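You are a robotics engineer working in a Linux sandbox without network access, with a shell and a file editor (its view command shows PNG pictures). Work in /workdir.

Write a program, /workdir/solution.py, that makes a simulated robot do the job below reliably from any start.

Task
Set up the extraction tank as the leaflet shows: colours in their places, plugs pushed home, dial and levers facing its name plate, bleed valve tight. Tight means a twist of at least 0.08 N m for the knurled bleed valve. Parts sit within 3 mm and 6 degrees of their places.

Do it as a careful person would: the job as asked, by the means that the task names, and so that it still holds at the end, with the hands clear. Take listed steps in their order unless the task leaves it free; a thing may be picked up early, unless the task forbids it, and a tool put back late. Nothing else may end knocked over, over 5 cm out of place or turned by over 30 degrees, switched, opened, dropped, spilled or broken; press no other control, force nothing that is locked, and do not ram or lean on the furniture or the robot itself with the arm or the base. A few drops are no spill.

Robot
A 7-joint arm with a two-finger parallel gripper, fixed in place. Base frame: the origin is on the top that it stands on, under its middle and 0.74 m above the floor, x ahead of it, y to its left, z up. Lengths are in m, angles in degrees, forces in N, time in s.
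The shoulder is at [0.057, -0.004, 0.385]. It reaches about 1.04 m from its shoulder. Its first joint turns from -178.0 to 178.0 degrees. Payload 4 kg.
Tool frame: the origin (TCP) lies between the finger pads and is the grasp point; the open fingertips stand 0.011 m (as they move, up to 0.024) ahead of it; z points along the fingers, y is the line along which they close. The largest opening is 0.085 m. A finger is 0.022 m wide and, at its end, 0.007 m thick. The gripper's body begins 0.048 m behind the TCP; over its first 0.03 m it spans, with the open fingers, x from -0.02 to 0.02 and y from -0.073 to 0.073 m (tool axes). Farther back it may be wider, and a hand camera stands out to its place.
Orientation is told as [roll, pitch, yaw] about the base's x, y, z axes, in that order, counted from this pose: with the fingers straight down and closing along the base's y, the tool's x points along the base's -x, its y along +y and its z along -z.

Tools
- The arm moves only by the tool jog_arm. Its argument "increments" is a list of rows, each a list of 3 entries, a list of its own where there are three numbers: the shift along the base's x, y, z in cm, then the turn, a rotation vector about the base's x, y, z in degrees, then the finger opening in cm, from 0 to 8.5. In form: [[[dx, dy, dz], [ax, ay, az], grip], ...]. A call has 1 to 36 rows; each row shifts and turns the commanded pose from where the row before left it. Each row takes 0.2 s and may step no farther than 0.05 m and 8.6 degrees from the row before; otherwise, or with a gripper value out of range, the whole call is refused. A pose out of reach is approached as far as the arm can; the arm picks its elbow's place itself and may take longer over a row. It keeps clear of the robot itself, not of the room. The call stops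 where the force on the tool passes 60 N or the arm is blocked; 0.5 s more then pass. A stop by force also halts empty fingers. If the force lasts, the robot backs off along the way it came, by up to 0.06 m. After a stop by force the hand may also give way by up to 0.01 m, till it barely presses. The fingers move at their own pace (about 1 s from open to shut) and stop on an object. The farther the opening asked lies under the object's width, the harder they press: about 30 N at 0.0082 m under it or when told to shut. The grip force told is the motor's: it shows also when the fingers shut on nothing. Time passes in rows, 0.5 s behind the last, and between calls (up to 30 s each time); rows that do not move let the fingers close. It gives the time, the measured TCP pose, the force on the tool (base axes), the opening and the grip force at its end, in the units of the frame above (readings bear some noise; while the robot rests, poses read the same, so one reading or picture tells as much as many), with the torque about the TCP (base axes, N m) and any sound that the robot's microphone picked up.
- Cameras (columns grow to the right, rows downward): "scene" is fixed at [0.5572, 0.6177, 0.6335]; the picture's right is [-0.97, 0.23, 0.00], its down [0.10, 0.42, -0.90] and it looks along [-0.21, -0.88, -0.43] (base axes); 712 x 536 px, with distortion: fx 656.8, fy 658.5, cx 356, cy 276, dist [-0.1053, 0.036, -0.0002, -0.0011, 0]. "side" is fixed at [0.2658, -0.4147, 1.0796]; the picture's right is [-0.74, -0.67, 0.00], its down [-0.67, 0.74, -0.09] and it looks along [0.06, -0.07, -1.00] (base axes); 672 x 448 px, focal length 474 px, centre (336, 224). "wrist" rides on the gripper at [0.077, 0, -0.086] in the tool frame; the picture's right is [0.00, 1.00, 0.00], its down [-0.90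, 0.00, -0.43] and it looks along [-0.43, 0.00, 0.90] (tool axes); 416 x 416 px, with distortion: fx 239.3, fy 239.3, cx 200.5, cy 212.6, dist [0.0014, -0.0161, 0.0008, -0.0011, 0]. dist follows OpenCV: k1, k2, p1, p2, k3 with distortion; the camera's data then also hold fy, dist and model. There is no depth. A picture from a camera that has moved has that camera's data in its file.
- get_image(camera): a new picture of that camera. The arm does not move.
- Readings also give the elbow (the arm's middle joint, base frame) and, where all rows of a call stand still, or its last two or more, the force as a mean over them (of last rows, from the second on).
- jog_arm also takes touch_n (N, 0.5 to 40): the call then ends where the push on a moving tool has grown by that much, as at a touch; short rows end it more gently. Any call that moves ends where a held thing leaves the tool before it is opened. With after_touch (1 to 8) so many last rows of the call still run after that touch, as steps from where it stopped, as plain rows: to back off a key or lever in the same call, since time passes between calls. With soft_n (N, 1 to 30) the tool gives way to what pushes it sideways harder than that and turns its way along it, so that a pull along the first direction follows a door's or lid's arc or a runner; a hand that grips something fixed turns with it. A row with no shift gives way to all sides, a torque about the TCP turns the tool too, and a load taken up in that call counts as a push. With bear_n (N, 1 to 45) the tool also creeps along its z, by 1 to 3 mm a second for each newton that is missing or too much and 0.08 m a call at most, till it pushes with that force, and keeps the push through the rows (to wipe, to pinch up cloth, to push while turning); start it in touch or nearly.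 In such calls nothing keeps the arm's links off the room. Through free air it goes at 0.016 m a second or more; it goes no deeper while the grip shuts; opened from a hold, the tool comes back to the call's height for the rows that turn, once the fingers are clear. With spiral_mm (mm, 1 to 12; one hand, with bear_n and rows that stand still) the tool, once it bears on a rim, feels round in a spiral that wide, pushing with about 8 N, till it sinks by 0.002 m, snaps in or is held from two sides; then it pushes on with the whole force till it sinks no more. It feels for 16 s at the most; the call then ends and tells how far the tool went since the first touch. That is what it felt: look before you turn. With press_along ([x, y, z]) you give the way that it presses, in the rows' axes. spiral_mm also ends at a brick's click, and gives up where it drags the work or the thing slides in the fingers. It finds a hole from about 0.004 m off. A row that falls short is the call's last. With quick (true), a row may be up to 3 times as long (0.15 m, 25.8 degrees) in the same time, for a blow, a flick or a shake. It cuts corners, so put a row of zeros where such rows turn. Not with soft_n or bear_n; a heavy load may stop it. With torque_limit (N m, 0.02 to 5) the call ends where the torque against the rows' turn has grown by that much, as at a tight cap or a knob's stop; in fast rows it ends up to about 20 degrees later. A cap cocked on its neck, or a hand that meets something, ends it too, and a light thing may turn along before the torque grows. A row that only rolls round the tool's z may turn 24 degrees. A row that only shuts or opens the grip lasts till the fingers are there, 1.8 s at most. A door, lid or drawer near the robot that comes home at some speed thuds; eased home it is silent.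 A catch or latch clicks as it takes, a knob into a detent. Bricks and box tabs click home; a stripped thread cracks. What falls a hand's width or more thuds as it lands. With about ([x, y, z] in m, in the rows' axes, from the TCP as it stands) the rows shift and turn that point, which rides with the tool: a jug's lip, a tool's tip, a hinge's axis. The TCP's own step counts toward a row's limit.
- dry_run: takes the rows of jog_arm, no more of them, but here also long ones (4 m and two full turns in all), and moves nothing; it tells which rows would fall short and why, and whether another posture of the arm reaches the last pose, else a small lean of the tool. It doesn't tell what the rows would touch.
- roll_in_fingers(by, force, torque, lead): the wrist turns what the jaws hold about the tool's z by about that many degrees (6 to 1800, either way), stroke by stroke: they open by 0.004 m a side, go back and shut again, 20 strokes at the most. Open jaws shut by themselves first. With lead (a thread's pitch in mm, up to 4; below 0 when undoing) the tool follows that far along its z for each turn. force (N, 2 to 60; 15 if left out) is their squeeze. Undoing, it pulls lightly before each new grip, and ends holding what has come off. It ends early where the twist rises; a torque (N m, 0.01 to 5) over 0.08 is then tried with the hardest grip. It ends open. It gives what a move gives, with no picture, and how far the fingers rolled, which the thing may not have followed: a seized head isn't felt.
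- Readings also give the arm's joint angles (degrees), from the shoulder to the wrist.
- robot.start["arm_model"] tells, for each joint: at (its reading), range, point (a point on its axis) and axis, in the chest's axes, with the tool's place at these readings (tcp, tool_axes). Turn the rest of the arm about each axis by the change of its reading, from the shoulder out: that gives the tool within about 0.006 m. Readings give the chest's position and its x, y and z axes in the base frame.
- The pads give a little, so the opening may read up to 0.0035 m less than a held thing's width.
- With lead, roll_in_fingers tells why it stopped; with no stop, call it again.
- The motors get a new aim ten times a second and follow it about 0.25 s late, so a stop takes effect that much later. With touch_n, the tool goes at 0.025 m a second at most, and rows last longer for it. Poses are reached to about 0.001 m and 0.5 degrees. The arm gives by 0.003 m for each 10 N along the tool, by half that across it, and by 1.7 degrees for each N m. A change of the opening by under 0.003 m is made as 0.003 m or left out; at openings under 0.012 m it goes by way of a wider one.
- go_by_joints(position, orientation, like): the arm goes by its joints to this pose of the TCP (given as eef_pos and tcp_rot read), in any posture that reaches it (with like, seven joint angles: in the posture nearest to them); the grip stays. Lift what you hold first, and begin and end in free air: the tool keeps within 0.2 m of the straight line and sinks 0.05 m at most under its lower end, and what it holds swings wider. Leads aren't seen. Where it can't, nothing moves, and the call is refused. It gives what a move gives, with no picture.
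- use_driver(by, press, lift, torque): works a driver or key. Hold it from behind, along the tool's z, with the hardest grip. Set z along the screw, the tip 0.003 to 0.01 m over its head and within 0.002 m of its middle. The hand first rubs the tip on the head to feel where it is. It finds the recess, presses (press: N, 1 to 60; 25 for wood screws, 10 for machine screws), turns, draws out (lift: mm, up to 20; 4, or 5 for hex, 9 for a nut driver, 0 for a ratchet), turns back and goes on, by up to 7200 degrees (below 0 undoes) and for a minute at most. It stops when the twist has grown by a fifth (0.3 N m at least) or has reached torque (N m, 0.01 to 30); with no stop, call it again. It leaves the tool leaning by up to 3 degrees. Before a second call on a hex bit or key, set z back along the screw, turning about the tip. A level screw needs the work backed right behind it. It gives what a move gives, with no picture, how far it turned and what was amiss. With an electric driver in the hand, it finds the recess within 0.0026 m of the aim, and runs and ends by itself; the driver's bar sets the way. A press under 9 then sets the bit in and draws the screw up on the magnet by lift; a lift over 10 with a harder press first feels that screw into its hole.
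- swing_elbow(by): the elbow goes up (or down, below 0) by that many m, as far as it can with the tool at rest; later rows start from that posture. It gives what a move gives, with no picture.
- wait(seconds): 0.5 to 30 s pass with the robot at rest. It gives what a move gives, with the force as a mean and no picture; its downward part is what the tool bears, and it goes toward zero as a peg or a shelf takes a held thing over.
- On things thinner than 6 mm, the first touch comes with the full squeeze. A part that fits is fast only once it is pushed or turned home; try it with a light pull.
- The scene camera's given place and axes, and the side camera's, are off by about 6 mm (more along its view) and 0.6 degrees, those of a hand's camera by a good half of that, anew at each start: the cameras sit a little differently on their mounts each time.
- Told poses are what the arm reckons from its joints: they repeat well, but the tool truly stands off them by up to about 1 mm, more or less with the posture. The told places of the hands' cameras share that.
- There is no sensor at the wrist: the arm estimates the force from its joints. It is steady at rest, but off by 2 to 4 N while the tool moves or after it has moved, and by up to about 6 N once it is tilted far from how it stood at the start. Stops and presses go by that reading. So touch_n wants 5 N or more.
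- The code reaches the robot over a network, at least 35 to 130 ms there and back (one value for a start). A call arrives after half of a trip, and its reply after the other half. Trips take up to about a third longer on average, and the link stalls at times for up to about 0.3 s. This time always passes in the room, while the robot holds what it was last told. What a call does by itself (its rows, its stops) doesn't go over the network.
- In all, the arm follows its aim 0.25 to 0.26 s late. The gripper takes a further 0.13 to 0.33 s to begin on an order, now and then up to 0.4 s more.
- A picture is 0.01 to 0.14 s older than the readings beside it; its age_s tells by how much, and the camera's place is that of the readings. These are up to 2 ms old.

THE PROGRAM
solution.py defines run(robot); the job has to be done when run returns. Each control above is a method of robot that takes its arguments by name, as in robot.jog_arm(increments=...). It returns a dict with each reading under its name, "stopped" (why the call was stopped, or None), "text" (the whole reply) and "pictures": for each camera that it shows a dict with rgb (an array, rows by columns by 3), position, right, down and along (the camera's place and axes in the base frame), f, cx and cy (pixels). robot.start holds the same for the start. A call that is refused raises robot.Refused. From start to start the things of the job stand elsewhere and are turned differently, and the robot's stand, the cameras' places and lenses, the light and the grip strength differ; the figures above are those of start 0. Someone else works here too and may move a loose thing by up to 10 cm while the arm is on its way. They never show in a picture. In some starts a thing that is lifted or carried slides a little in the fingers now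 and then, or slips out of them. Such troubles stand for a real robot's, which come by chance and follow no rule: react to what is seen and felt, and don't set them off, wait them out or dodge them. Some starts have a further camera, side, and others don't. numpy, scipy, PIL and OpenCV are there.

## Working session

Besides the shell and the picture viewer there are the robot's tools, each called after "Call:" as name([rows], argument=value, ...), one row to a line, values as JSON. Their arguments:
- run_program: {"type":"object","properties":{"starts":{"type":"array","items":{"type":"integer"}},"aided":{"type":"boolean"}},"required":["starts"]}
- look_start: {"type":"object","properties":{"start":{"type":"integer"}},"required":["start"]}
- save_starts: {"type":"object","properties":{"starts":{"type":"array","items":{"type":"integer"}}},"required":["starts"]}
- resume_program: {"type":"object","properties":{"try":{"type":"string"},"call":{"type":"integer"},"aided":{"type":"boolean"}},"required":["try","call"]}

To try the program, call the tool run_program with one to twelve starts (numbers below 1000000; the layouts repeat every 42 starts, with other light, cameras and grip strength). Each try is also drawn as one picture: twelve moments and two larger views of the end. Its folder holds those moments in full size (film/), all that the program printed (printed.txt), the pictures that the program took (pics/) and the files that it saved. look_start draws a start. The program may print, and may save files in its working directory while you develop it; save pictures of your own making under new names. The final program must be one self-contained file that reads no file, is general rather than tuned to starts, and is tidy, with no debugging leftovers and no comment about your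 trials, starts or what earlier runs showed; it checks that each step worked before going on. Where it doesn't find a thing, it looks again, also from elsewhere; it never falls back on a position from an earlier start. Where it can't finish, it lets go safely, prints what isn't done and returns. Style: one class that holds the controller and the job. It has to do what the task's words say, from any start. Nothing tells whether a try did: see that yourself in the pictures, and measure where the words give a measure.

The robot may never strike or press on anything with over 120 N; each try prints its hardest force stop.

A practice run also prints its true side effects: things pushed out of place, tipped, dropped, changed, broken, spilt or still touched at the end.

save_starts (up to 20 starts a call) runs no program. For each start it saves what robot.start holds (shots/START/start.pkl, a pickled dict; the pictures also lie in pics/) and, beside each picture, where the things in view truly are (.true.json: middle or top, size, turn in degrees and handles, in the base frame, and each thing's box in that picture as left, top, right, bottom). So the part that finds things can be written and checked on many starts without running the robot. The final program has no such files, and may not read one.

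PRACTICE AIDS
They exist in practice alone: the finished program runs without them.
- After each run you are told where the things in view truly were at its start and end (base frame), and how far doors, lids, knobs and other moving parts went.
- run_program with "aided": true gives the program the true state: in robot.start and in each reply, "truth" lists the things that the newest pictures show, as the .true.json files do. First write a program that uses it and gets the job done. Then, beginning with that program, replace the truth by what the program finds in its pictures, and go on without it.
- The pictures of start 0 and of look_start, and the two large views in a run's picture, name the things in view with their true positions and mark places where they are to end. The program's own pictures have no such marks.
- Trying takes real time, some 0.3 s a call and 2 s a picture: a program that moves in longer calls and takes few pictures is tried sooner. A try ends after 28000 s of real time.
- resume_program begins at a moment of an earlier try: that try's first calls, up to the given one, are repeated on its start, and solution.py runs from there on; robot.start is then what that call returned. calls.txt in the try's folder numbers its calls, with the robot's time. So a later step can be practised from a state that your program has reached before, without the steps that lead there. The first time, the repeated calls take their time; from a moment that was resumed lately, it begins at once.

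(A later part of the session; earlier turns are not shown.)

View /workdir/viz/a.png

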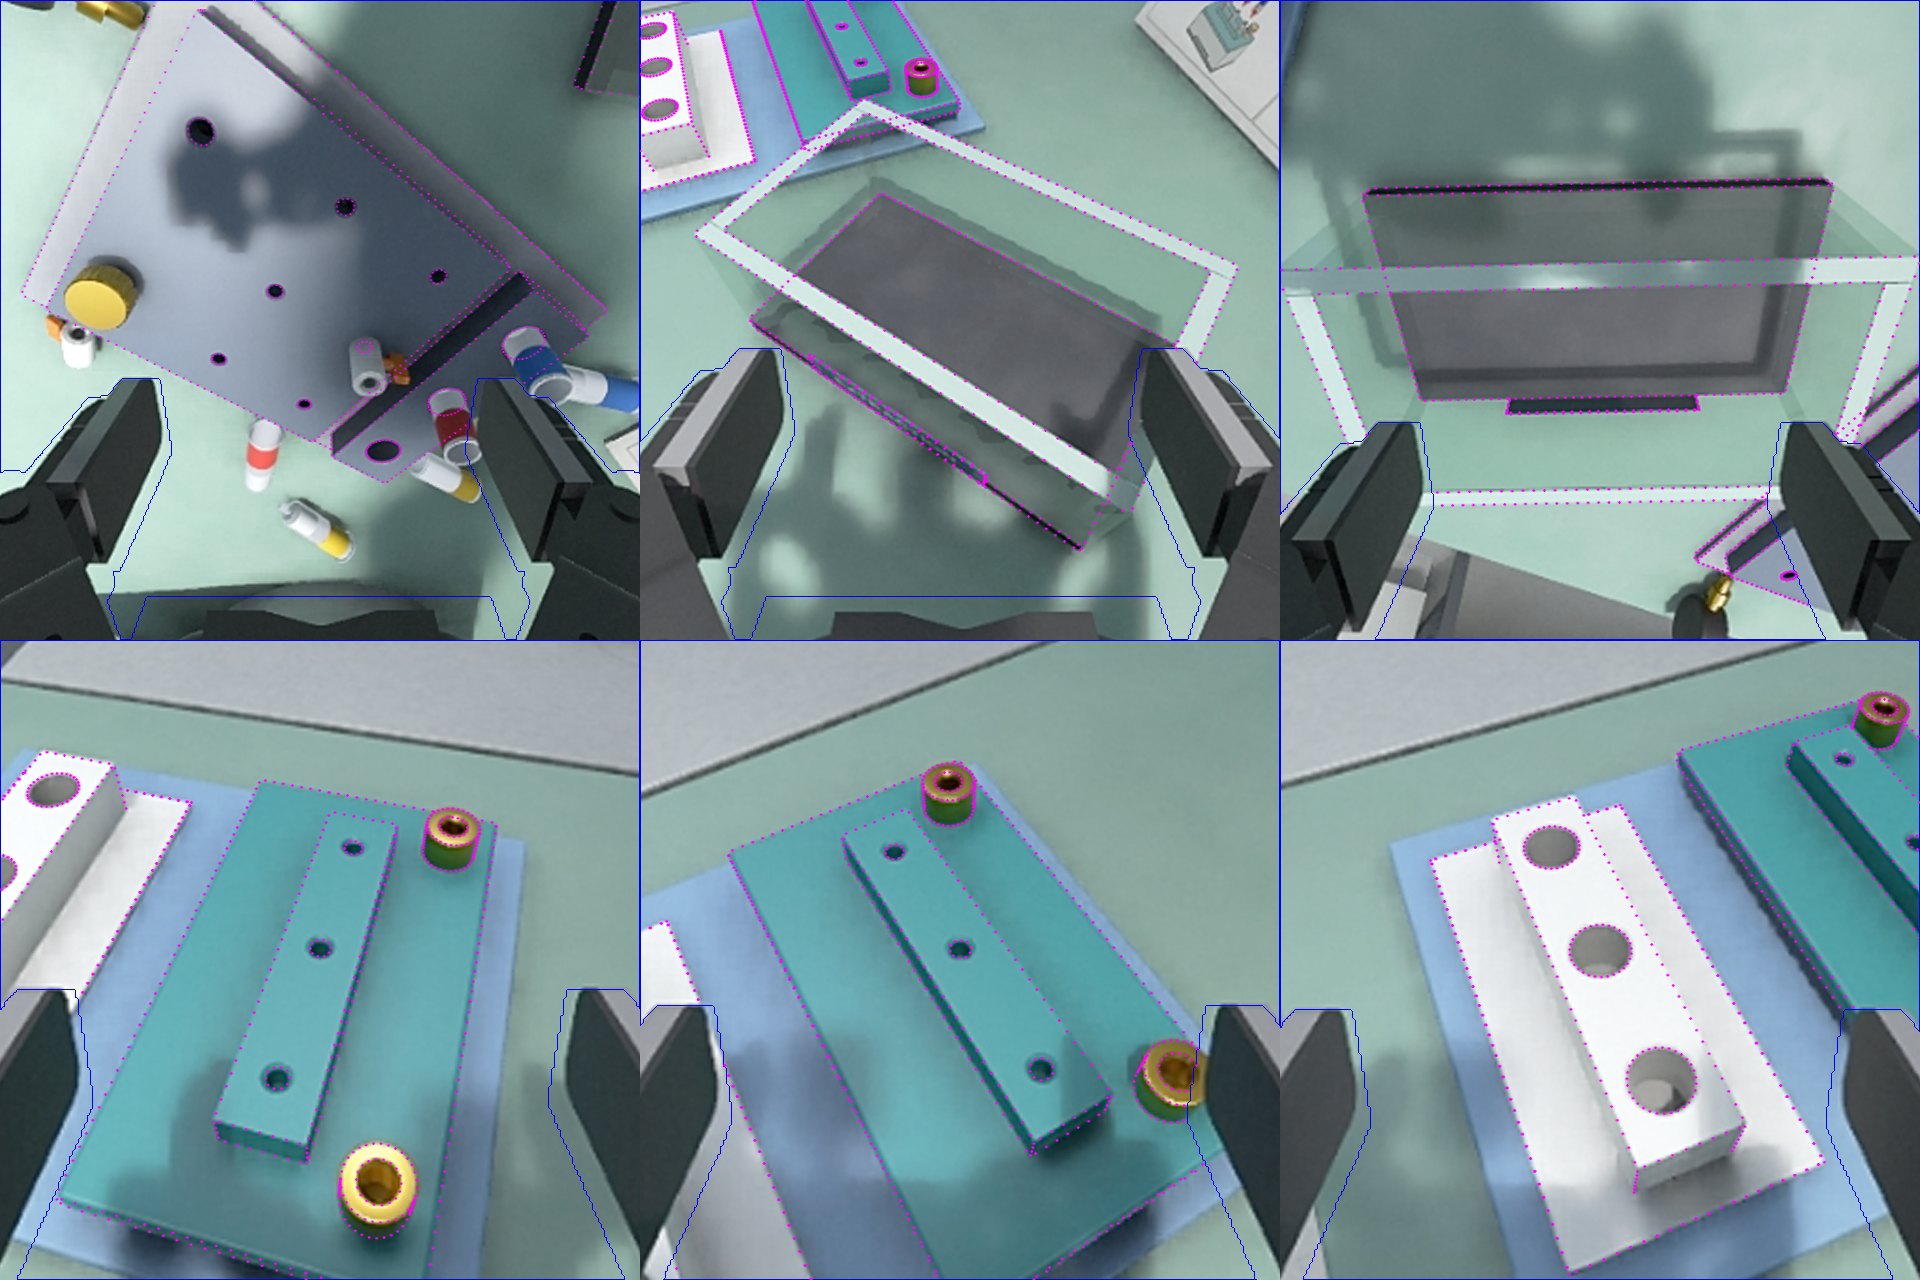

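```bash
cd /workdir; ls; ls src dev runs; wc -l src/* dev/*; cat src/a_geom.py src/a_shape.py
```

```text
dev
pics
runs
shots
solution.py
src
start0
viz
dev:
base.py
dims.py
dims2.py
dims3.py
explore.py
leaf.py
lib.py
mont.py
show.py
survey.py
t_scene.py
truth.py

runs:
002_start1
005_start13
006_start20
007_start21
008_start41

src:
a_geom.py
a_shape.py
b_cam.py
b_fit.py
c_kin.py
  103 src/a_geom.py
  127 src/a_shape.py
   49 src/b_cam.py
   97 src/b_fit.py
  108 src/c_kin.py
   41 dev/base.py
   67 dev/dims.py
   19 dev/dims2.py
   20 dev/dims3.py
   57 dev/explore.py
   23 dev/leaf.py
   24 dev/lib.py
   17 dev/mont.py
   14 dev/show.py
   15 dev/survey.py
   18 dev/t_scene.py
    9 dev/truth.py
  808 total
"""Sets up the extraction tank as its leaflet shows.

Every part is found in the hand camera's pictures by fitting a model of it, is moved with a
grasp that is checked for reach and room, and is looked at again after each move.
Lengths are in metres and angles in degrees, except in the tables of shapes (millimetres).
"""
from types import SimpleNamespace

import cv2
import numpy as np
from scipy.spatial.transform import Rotation

MM = 0.001
EX, EY, EZ = np.eye(3)
DOWN = np.diag([-1.0, 1.0, -1.0])


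# ---------------------------------------------------------------- frames

def unit(v):
    v = np.asarray(v, float)
    return v / np.maximum(np.linalg.norm(v, axis=-1, keepdims=True), 1e-12)


def turn(axis, degrees):
    """Rotation matrices about an axis, for one angle or many."""
    return Rotation.from_rotvec(unit(axis) * np.radians(degrees)[..., None]).as_matrix()


def rotvec(R):
    return Rotation.from_matrix(R).as_rotvec(degrees=True)


def frame(R=np.eye(3), p=(0, 0, 0)):
    R, p = np.asarray(R, float), np.asarray(p, float)
    T = np.zeros(np.broadcast_shapes(R.shape[:-2], p.shape[:-1]) + (4, 4))
    T[..., :3, :3], T[..., :3, 3], T[..., 3, 3] = R, p, 1
    return T


def inverse(T):
    R = np.swapaxes(T[..., :3, :3], -1, -2)
    return frame(R, -(R @ T[..., :3, 3:])[..., 0])


def carry(T, points):
    """Points (n, 3) as seen from outside the frame or frames T."""
    return points @ np.swapaxes(T[..., :3, :3], -1, -2) + T[..., None, :3, 3]


def spot(T, point):
    return T[..., :3, :3] @ np.asarray(point, float) + T[..., :3, 3]


def shifted(T, by):
    return frame(T[..., :3, :3], T[..., :3, 3] + by)


def axes(z, x):
    """Rotation whose z is the given one and whose x is as near as can be to the given one."""
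    z = unit(z)
    y = unit(np.cross(z, x))
    return np.stack([np.cross(y, z), y, np.broadcast_to(z, y.shape)], -1)


def between(a, b):
    """Angle between two directions."""
    return np.degrees(np.arccos(np.clip(np.sum(unit(a) * unit(b), -1), -1, 1)))


def heading(v):
    return np.degrees(np.arctan2(v[..., 1], v[..., 0]))


def wrap(angle):
    return (angle + 180) % 360 - 180


def swing(a, b):
    """Rotation vector of the shortest turn from direction a to direction b."""
    return unit(np.cross(a, b)) * between(a, b)[..., None]


def from_rotvec(v):
    return Rotation.from_rotvec(v, degrees=True).as_matrix()


def gap(A, B):
    """Distance and angle between two frames."""
    return (np.linalg.norm(A[:3, 3] - B[:3, 3]),
            np.linalg.norm(rotvec(A[:3, :3] @ B[:3, :3].T)))


def lean_and_yaw(R):
    """A tool orientation as a lean from straight down (rotation vector) and a yaw."""
    lean = swing(-EZ, R[..., :, 2])
    upright = from_rotvec(-lean) @ R
    return lean, heading(-upright[..., :, 0])


def tool_rotation(lean, yaw):
    return from_rotvec(lean) @ turn(EZ, yaw) @ DOWN


# ---------------------------------------------------------------- shapes (mm)

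def box_lines(b):
    x0, x1, y0, y1, z0, z1 = b
    ring = [(x0, y0), (x1, y0), (x1, y1), (x0, y1)]
    lines = [((*ring[k], z), (*ring[k - 1], z)) for z in (z1, z0) for k in range(4)]
    return lines + [((*c, z0), (*c, z1)) for c in ring]


def across(axis):
    a = unit(np.cross(axis, EX if abs(axis[0]) < 0.9 else EY))
    return a, np.cross(axis, a)


def stations(a, b, pitch):
    a, b = np.asarray(a, float), np.asarray(b, float)
    n = max(1, round(np.linalg.norm(b - a) / pitch))
    return a + (np.arange(n)[:, None] + 0.5) / n * (b - a)


def post(r, z0, z1, x=0, y=0):
    return (x, y, z0), (x, y, z1), r


def shape(boxes=(), rods=(), rings=(), lines=(), glass=(), pitch=1.5, **facts):
    """A body made of boxes and rods, with further rings and lines drawn on it."""
    rods = [(np.array(a, float), np.array(b, float), r) for a, b, r in rods]
    rings = [(np.array(c[:3], float), np.array(c[4] if len(c) > 4 else EZ, float), c[3]) for c in rings]
    rings += [(end, unit(b - a), r) for a, b, r in rods for end in (a, b)]
    points, tangents = [], []
    for a, b in list(lines) + [line for box in boxes for line in box_lines(box)]:
        points.append(stations(a, b, pitch))
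        tangents.append(np.tile(unit(np.subtract(b, a)), (len(points[-1]), 1)))
    for centre, axis, r in rings:
        angle = stations([0], [2 * np.pi], min(pitch, 2.0) / r)
        a, b = across(axis)
        points.append(centre + r * (np.cos(angle) * a + np.sin(angle) * b))
        tangents.append(np.cos(angle) * b - np.sin(angle) * a)
    metres = lambda group: np.array(group, float).reshape(-1, 3, 2) * MM
    points = np.concatenate(points) * MM
    middle = (points.min(0) + points.max(0)) / 2
    return SimpleNamespace(
        points=points, tangents=np.concatenate(tangents), pitch=pitch * MM,
        middle=middle, size=np.linalg.norm(points - middle, axis=1).max(),
        boxes=metres(boxes), glass=metres(glass), rods=[(a * MM, b * MM, r * MM) for a, b, r in rods],
        **facts)


def blocked(body, points, eye, skin=0.3 * MM):
    """Which points the body hides from the eye (all in the body's frame)."""
    d = eye - points
    d = np.where(np.abs(d) < 1e-9, 1e-9, d)
    hit = np.zeros(len(points), bool)
    for box in body.boxes:
        t0, t1 = (box[:, 0] + skin - points) / d, (box[:, 1] - skin - points) / d
        hit |= np.maximum(np.minimum(t0, t1).max(1), 0) < np.minimum(np.maximum(t0, t1).min(1), 1)
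    for a, b, r in body.rods:
        axis, length = unit(b - a), np.linalg.norm(b - a)
        h, dh = (points - a) @ axis, d @ axis + 1e-12
        o, e = points - a - h[:, None] * axis, d - dh[:, None] * axis
        A, B = np.sum(e * e, 1) + 1e-12, np.sum(o * e, 1)
        disc = B * B - A * (np.sum(o * o, 1) - (r - skin) ** 2)
        root = np.sqrt(np.maximum(disc, 0))
        t0, t1 = (skin - h) / dh, (length - skin - h) / dh
        enter = np.maximum(np.maximum((-B - root) / A, np.minimum(t0, t1)), 0)
        hit |= (disc > 0) & (enter < np.minimum(np.minimum((root - B) / A, np.maximum(t0, t1)), 1))
    return hit


def outline(body, eye):
    """Points and tangents of all edges of the body, with the flanks of its rods as seen from the eye."""
    points, tangents = [body.points], [body.tangents]
    for a, b, r in body.rods:
        axis = unit(b - a)
        out = eye - a - ((eye - a) @ axis) * axis
        c = min(r / (np.linalg.norm(out) + 1e-9), 1)
        line = stations(a, b, min(body.pitch, 1.5 * MM))
        for sign in (-1, 1):
            points.append(line + r * (c * unit(out) + sign * np.sqrt(1 - c * c) * np.cross(axis, unit(out))))
            tangents.append(np.tile(axis, (len(line), 1)))
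    return np.concatenate(points), np.concatenate(tangents)


def distance_to(body, points):
    """Signed distance of points (..., 3) from the body, in its frame."""
    best = np.full(points.shape[:-1], 1.0)
    for box in [*body.boxes, *body.glass]:
        q = np.abs(points - box.mean(1)) - (box[:, 1] - box[:, 0]) / 2
        best = np.minimum(best, np.linalg.norm(np.maximum(q, 0), axis=-1) + np.minimum(q.max(-1), 0))
    for a, b, r in body.rods:
        axis, o = unit(b - a), points - (a + b) / 2
        h = o @ axis
        dr = np.sqrt(np.maximum(np.sum(o * o, -1) - h * h, 0)) - r
        dh = np.abs(h) - np.linalg.norm(b - a) / 2
        best = np.minimum(best, np.hypot(np.maximum(dr, 0), np.maximum(dh, 0)) + np.minimum(np.maximum(dr, dh), 0))
    return best


def finger_reach(width):
    """How far the fingertips stand ahead of the TCP at an opening."""
    return np.sqrt(0.0575 ** 2 - (width / 2 - 0.0055) ** 2) - 0.033


def hand_blocks(width):
    """The hand at an opening, as eight-cornered blocks in the tool's frame."""
    w, tip = width / MM / 2, finger_reach(width) / MM
    knee = (min(w + 50, 73), -64 - 0.5 * max(w - 15, 0))
    side_views = [
        (11, [(w, tip), (w + 7, tip), (w + 7.5, tip - 7), (w, tip - 7)]),
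        (11.5, [(w, tip - 7), (w + 11.5, tip - 9), (w + 13, tip - 35), (w, tip - 35)]),
        (14, [(w + 1, tip - 37), (w + 15, tip - 35), (w + 32, tip - 47), (w + 2, tip - 52)]),
        (8, [(w + 18, tip - 52), (w + 32, tip - 47), knee, (knee[0] - 18, knee[1])]),
        (19.5, [(w + 1, tip - 42), (w + 14, tip - 42), (21, -78), (6, -78)]),
        (15, [(30, -76), knee, (knee[0] - 5, knee[1] - 20), (30, -96)])]
    blocks = [[(x, s * y, z) for x in (-half, half) for y, z in quad]
              for half, quad in side_views for s in (-1, 1)]
    profiles = [
        (23, [(-15, -48), (15, -48), (15, -75), (-15, -75)]),
        (38, [(-20, -72), (20, -72), (38, -100), (-38, -100)]),
        (19, [(-55, -79), (-28, -79), (-28, -126), (-55, -126)]),
        (23, [(62, -97), (89, -82), (102, -106), (74, -124)]),
        (12, [(36, -116), (66, -102), (74, -118), (36, -134)]),
        (46, [(36, -124), (80, -124), (80, -178), (36, -178)])]
    blocks += [[(x, y, z) for y in (-half, half) for x, z in quad] for half, quad in profiles]
    return np.array(blocks) * MM
```

```bash
cd /workdir; cat src/b_cam.py src/b_fit.py src/c_kin.py
```

```text
# ---------------------------------------------------------------- pictures

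def lens_of(picture):
    return SimpleNamespace(
        f=np.array([picture["f"], picture.get("fy", picture["f"])], float),
        centre=np.array([picture["cx"], picture["cy"]], float) - 0.5,
        dist=np.array(picture.get("dist", np.zeros(5)), float),
        size=np.array(picture["rgb"].shape[1::-1]))


def told_camera(picture):
    R = axes(picture["along"], picture["right"])
    return frame(R, picture["position"])


def to_pixels(lens, local):
    """Pixels of points given in the camera's frame; points out of its cone land far outside."""
    z = np.maximum(local[..., 2], 1e-4)
    x, y = local[..., 0] / z, local[..., 1] / z
    r2 = np.minimum(x * x + y * y, 2.0)
    k1, k2, p1, p2, k3 = lens.dist
    gain = 1 + r2 * (k1 + r2 * (k2 + r2 * k3))
    xy, near = x * y, r2 < 2.0
    u = x * gain + near * (2 * p1 * xy + p2 * (r2 + 2 * x * x))
    v = y * gain + near * (p1 * (r2 + 2 * y * y) + 2 * p2 * xy)
    return np.stack([u, v], -1) * lens.f + lens.centre


def project(view, points):
    return to_pixels(view.lens, (points - view.T[:3, 3]) @ view.T[:3, :3])


def rays(view, pixels):
    K = np.diag([*view.lens.f, 1.0])
    K[:2, 2] = view.lens.centre
    flat = cv2.undistortPoints(np.asarray(pixels, float).reshape(-1, 1, 2), K, view.lens.dist)[:, 0]
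    return unit(np.c_[flat, np.ones(len(flat))]) @ view.T[:3, :3].T


def sample(image, pixels):
    """Bilinear values of an image at pixels (..., 2); zero outside."""
    flat = np.clip(pixels, -9, 9999).reshape(-1, 2).astype(np.float32)
    grid = np.concatenate([flat, np.zeros((-len(flat) % 1024, 2), np.float32)]).reshape(-1, 1024, 2)
    if not len(flat):
        return np.zeros(pixels.shape[:-1] + image.shape[2:], image.dtype)
    values = cv2.remap(image, grid, None, cv2.INTER_LINEAR)
    return values.reshape((-1,) + image.shape[2:])[:len(flat)].reshape(pixels.shape[:-1] + image.shape[2:])


# ---------------------------------------------------------------- fitting shapes to pictures

def hand_mask(lens, mount, width):
    """Pixels that the hand leaves free."""
    free = np.ones(lens.size[::-1], np.uint8)
    for block in hand_blocks(width)[:14]:
        local = carry(inverse(mount), block)
        local[:, 2] = np.maximum(local[:, 2], 0.02)
        corners = np.clip(local[:, :2] / local[:, 2:] * lens.f + lens.centre, -3000, 3000)
        cv2.fillConvexPoly(free, cv2.convexHull(corners.round().astype(np.int32)), 0)
    free[[0, -1]] = free[:, [0, -1]] = 0
    return cv2.erode(free, np.ones((5, 5), np.uint8))


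def visible(view, thing, others, points):
    """Which points (in the thing's frame) the view shows."""
    eye, world = view.T[:3, 3], carry(thing.T, points)
    local = (world - eye) @ view.T[:3, :3]
    seen = (local[:, 2] > 0.03) & (sample(view.free, to_pixels(view.lens, local)) > 0) & (world[:, 2] > -3 * MM)
    for other in [thing, *others]:
        if seen.any():
            back = inverse(other.T)
            seen[seen] = ~blocked(other.body, carry(back, world[seen]), spot(back, eye))
    return seen


def nearest_edges(view, world, tangents, reach):
    """Searches across projected edges for the picture's own: offsets, normals and strengths."""
    uv = project(view, world)
    t = project(view, world + tangents * MM) - uv
    foreshortened = np.linalg.norm(t, axis=1) / (view.lens.f[0] * MM / np.linalg.norm(world - view.T[:3, 3], axis=1))
    t = unit(t)
    n = t[:, ::-1] * [-1, 1]
    s = np.arange(-reach - 1.5, reach + 1.6, 0.5)
    line = uv[:, None] + s[:, None] * n[:, None]
    profile = sum(sample(view.image, line + k * t[:, None]) for k in (-0.8, 0, 0.8)) / 3
    step = profile[:, 3:] - profile[:, :-3]
    grey = step.mean(2)
    slope = np.sqrt(grey ** 2 + 4 * np.mean((step - grey[..., None]) ** 2, 2))
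    slope /= profile.mean((1, 2))[:, None] + 25
    s = (np.arange(slope.shape[1]) * 0.5 - reach - 0.75)[1:-1]
    left, mid, right = slope[:, :-2], slope[:, 1:-1], slope[:, 2:]
    merit = np.minimum(mid, 0.35) ** 0.7 * np.exp(-(s / reach) ** 2) * ((mid >= left) & (mid > right))
    merit *= sample(view.free, line[:, 3:3 + len(s)]) > 0
    i, k = np.arange(len(uv)), merit.argmax(1)
    curve = np.minimum(left[i, k] - 2 * mid[i, k] + right[i, k], -1e-6)
    offset = s[k] + np.clip(0.25 * (left[i, k] - right[i, k]) / curve, -0.25, 0.25)
    strength = np.clip((mid[i, k] - 0.025) / 0.1, 0, 1) * (merit[i, k] > 0)
    return offset, n, strength, np.clip(foreshortened, 0, 1)


def edge_rows(view, thing, others, reach):
    """Edge offsets of a thing in one view, and how they change with its pose and the camera's."""
    points, tangents = outline(thing.body, spot(inverse(thing.T), view.T[:3, 3]))
    seen = visible(view, thing, others, points)
    world = carry(thing.T, points[seen])
    offset, n, strength, share = nearest_edges(view, world, tangents[seen] @ thing.T[:3, :3].T, reach)
    local = (world - view.T[:3, 3]) @ view.T[:3, :3]
    m = np.c_[n, -np.sum(n * local[:, :2], 1) / local[:, 2]] * view.lens.f[0] / local[:, 2:]
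    outer = m @ view.T[:3, :3].T
    return SimpleNamespace(offset=offset, strength=strength, share=share, seen=seen, normal=outer,
                           by_pose=np.c_[outer, np.cross(world - thing.T[:3, 3], outer)],
                           by_camera=-np.c_[m, np.cross(local, m)])


def trust(rows, reach):
    return rows.strength * rows.share / (1 + (rows.offset / (0.25 * reach + 0.15)) ** 2)


def nudged(T, step):
    return frame(Rotation.from_rotvec(step[3:]).as_matrix() @ T[:3, :3], T[:3, 3] + step[:3])


def fit(thing, views, others, slack, reaches=(5, 4, 3, 2, 2, 1.5), basis=np.eye(3), anchor=None):
    """Moves a thing onto its edges in the views.

    slack gives how far it may stray from the anchor: three shifts (mm) and three turns (degrees)
    along the columns of basis. Returns the share of its visible edges that the pictures confirm.
    """
    anchor = thing.T if anchor is None else anchor
    B = np.kron(np.eye(2), basis)
    prior = B @ np.diag(1 / (np.array(slack) * ([MM] * 3 + [np.pi / 180] * 3)) ** 2) @ B.T
    for reach in reaches:
        rows = [edge_rows(view, thing, others, reach) for view in views]
        J, r = np.concatenate([q.by_pose for q in rows]), np.concatenate([q.offset for q in rows])
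        w = np.concatenate([trust(q, reach) for q in rows]) / (0.4 * reach) ** 2
        strayed = np.r_[thing.T[:3, 3] - anchor[:3, 3], np.radians(rotvec(thing.T[:3, :3] @ anchor[:3, :3].T))]
        thing.T = nudged(thing.T, np.linalg.solve(J.T @ (J * w[:, None]) + prior, J.T @ (w * r) - prior @ strayed))
    return support(thing, views, others)


def support(thing, views, others):
    rows = [edge_rows(view, thing, others, 2) for view in views]
    found = sum(np.sum(q.share * q.strength * np.exp(-(q.offset / 0.9) ** 2)) for q in rows)
    return found / (sum(q.share.sum() for q in rows) + 10)


# ---------------------------------------------------------------- the arm

def measure_arm(start):
    """Shoulder position, link lengths and joint ranges from the robot's own model."""
    model = start["arm_model"]
    points, directions = np.array(model["point"]), np.array(model["axis"])
    along = lambda a, b, k: abs((np.asarray(a) - b) @ directions[k])
    shoulder = np.array([points[0, 0], points[0, 1], points[1, 2]])
    return SimpleNamespace(
        shoulder=np.array(start["chest position"]) + shoulder @ np.array(start["chest axes"]),
        upper=along(points[3], points[1], 2), fore=along(points[5], points[3], 4),
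        hand=along(model["tcp"], points[5], 6), range=np.array(model["range"]))


def forward(arm, q):
    """Elbow, wrist and tool pose for joint angles (n, 7)."""
    R = turn(EZ, q[:, 0]) @ turn(EY, q[:, 1])
    elbow = arm.shoulder + arm.upper * R[:, :, 2]
    R = R @ turn(-EZ, q[:, 2]) @ turn(EY, q[:, 3])
    wrist = elbow + arm.fore * R[:, :, 2]
    R = R @ turn(-EZ, q[:, 4]) @ turn(EY, q[:, 5]) @ turn(-EZ, q[:, 6] + 180)
    return elbow, wrist, frame(R, wrist + arm.hand * R[:, :, 2])


def stretch(arm, T):
    """Distance from shoulder to wrist at tool poses."""
    return np.linalg.norm(T[..., :3, 3] - arm.hand * T[..., :3, 2] - arm.shoulder, axis=-1)


def in_reach(arm, T):
    d = stretch(arm, T)
    return (d > 0.26) & (d < arm.upper + arm.fore - 0.008)


def postures(arm, T, swings):
    """Joint angles (2 * len(swings), 7) that reach a pose with the elbow swung so far from the top."""
    wrist = T[:3, 3] - arm.hand * T[:3, 2]
    d = np.clip(np.linalg.norm(wrist - arm.shoulder), 0.15, arm.upper + arm.fore - 1e-4)
    u = unit(wrist - arm.shoulder)
    side = unit(np.cross(EZ, u))
    a = np.radians(np.asarray(swings, float))[:, None]
    up = np.cos(a) * np.cross(u, side) + np.sin(a) * side
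    foot = (arm.upper ** 2 - arm.fore ** 2 + d ** 2) / (2 * d)
    elbow = arm.shoulder + u * foot + up * np.sqrt(max(arm.upper ** 2 - foot ** 2, 0))
    hinge, upper, fore = np.cross(up, u), unit(elbow - arm.shoulder), unit(wrist - elbow)

    def ball(R, sign):
        """The three angles of a z-y-z joint."""
        first = np.degrees(np.arctan2(sign * R[:, 1, 2], sign * R[:, 0, 2]))
        both = np.degrees(np.arctan2(R[:, 1, 0] - R[:, 0, 1], R[:, 0, 0] + R[:, 1, 1]))
        return first, sign * np.degrees(np.arccos(np.clip(R[:, 2, 2], -1, 1))), wrap(both - first)

    q1, q2, q3 = ball(axes(upper, np.cross(hinge, upper)), np.where(upper[:, :2] @ u[:2] < 0, -1, 1))
    W = np.swapaxes(axes(fore, np.cross(hinge, fore)), 1, 2) @ T[:3, :3] @ turn(EZ, 180)
    found = []
    for sign in (1, -1):
        q5, q6, q7 = ball(W, sign)
        found.append(np.stack([q1, q2, -q3, between(upper, fore), -q5, q6, -q7], 1))
    return np.concatenate(found)


def hand_balls(width):
    """Points on the hand's surface and balls along its neck: rows of x, y, z, radius."""
    balls = [[0, 0, z, 0.04] for z in np.arange(-0.12, -0.24, -0.02)]
    for k, block in enumerate(hand_blocks(width)):
        pitch = 0.006 if k < 4 else 0.012
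        quads = block.reshape(2, 4, 3)[:, [0, 1, 3, 2]].reshape(2, 2, 2, 3)
        sizes = [np.linalg.norm(np.diff(quads, axis=a), axis=-1).max() for a in range(3)]
        weights = [np.linspace([1, 0], [0, 1], int(np.ceil(s / pitch)) + 1) for s in sizes]
        grid = np.einsum("ai,bj,ck,ijkd->abcd", *weights, quads)
        skin = np.ones(grid.shape[:3], bool)
        skin[1:-1, 1:-1, 1:-1] = False
        balls += [[*p, 0] for p in grid[skin]]
    return np.array(balls)


def body_balls(body):
    """Balls and points that stand for a carried body: rows of x, y, z, radius."""
    points = body.points[::max(1, len(body.points) // 150)]
    return np.c_[points, np.zeros(len(points))]


def arm_balls(arm, q):
    """Balls (n, m, 4) along the links for joint angles (n, 7)."""
    elbow, wrist, tool = forward(arm, q)
    links = [(arm.shoulder + 0 * elbow, elbow, 0.058), (elbow, wrist, 0.055),
             (wrist, spot(tool, [0, 0, -0.24]), 0.052)]
    return np.stack([np.c_[a + s * (b - a), np.full(len(q), r)]
                     for a, b, r in links for s in np.linspace(0.1, 1, 7)], 1)


def clearance(balls, things, table=True):
    """Least distance between each group of balls (n, m, 4) and the things or the table."""
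    points, radii = balls[..., :3], balls[..., 3]
    least = points[..., 2] - radii if table else np.ones(radii.shape)
    for thing in things:
        near = np.sum((points - spot(thing.T, thing.body.middle)) ** 2, -1) < (thing.body.size + radii + 0.03) ** 2
        if near.any():
            d = distance_to(thing.body, carry(inverse(thing.T), points[near])) - radii[near]
            least[near] = np.minimum(least[near], d)
    return least.min(-1)


def placed(balls, T):
    """Balls (m, 4) carried by frames (n, 4, 4)."""
    return np.concatenate([carry(T, balls[:, :3]), np.broadcast_to(balls[:, 3:], (len(T), len(balls), 1))], -1)
```

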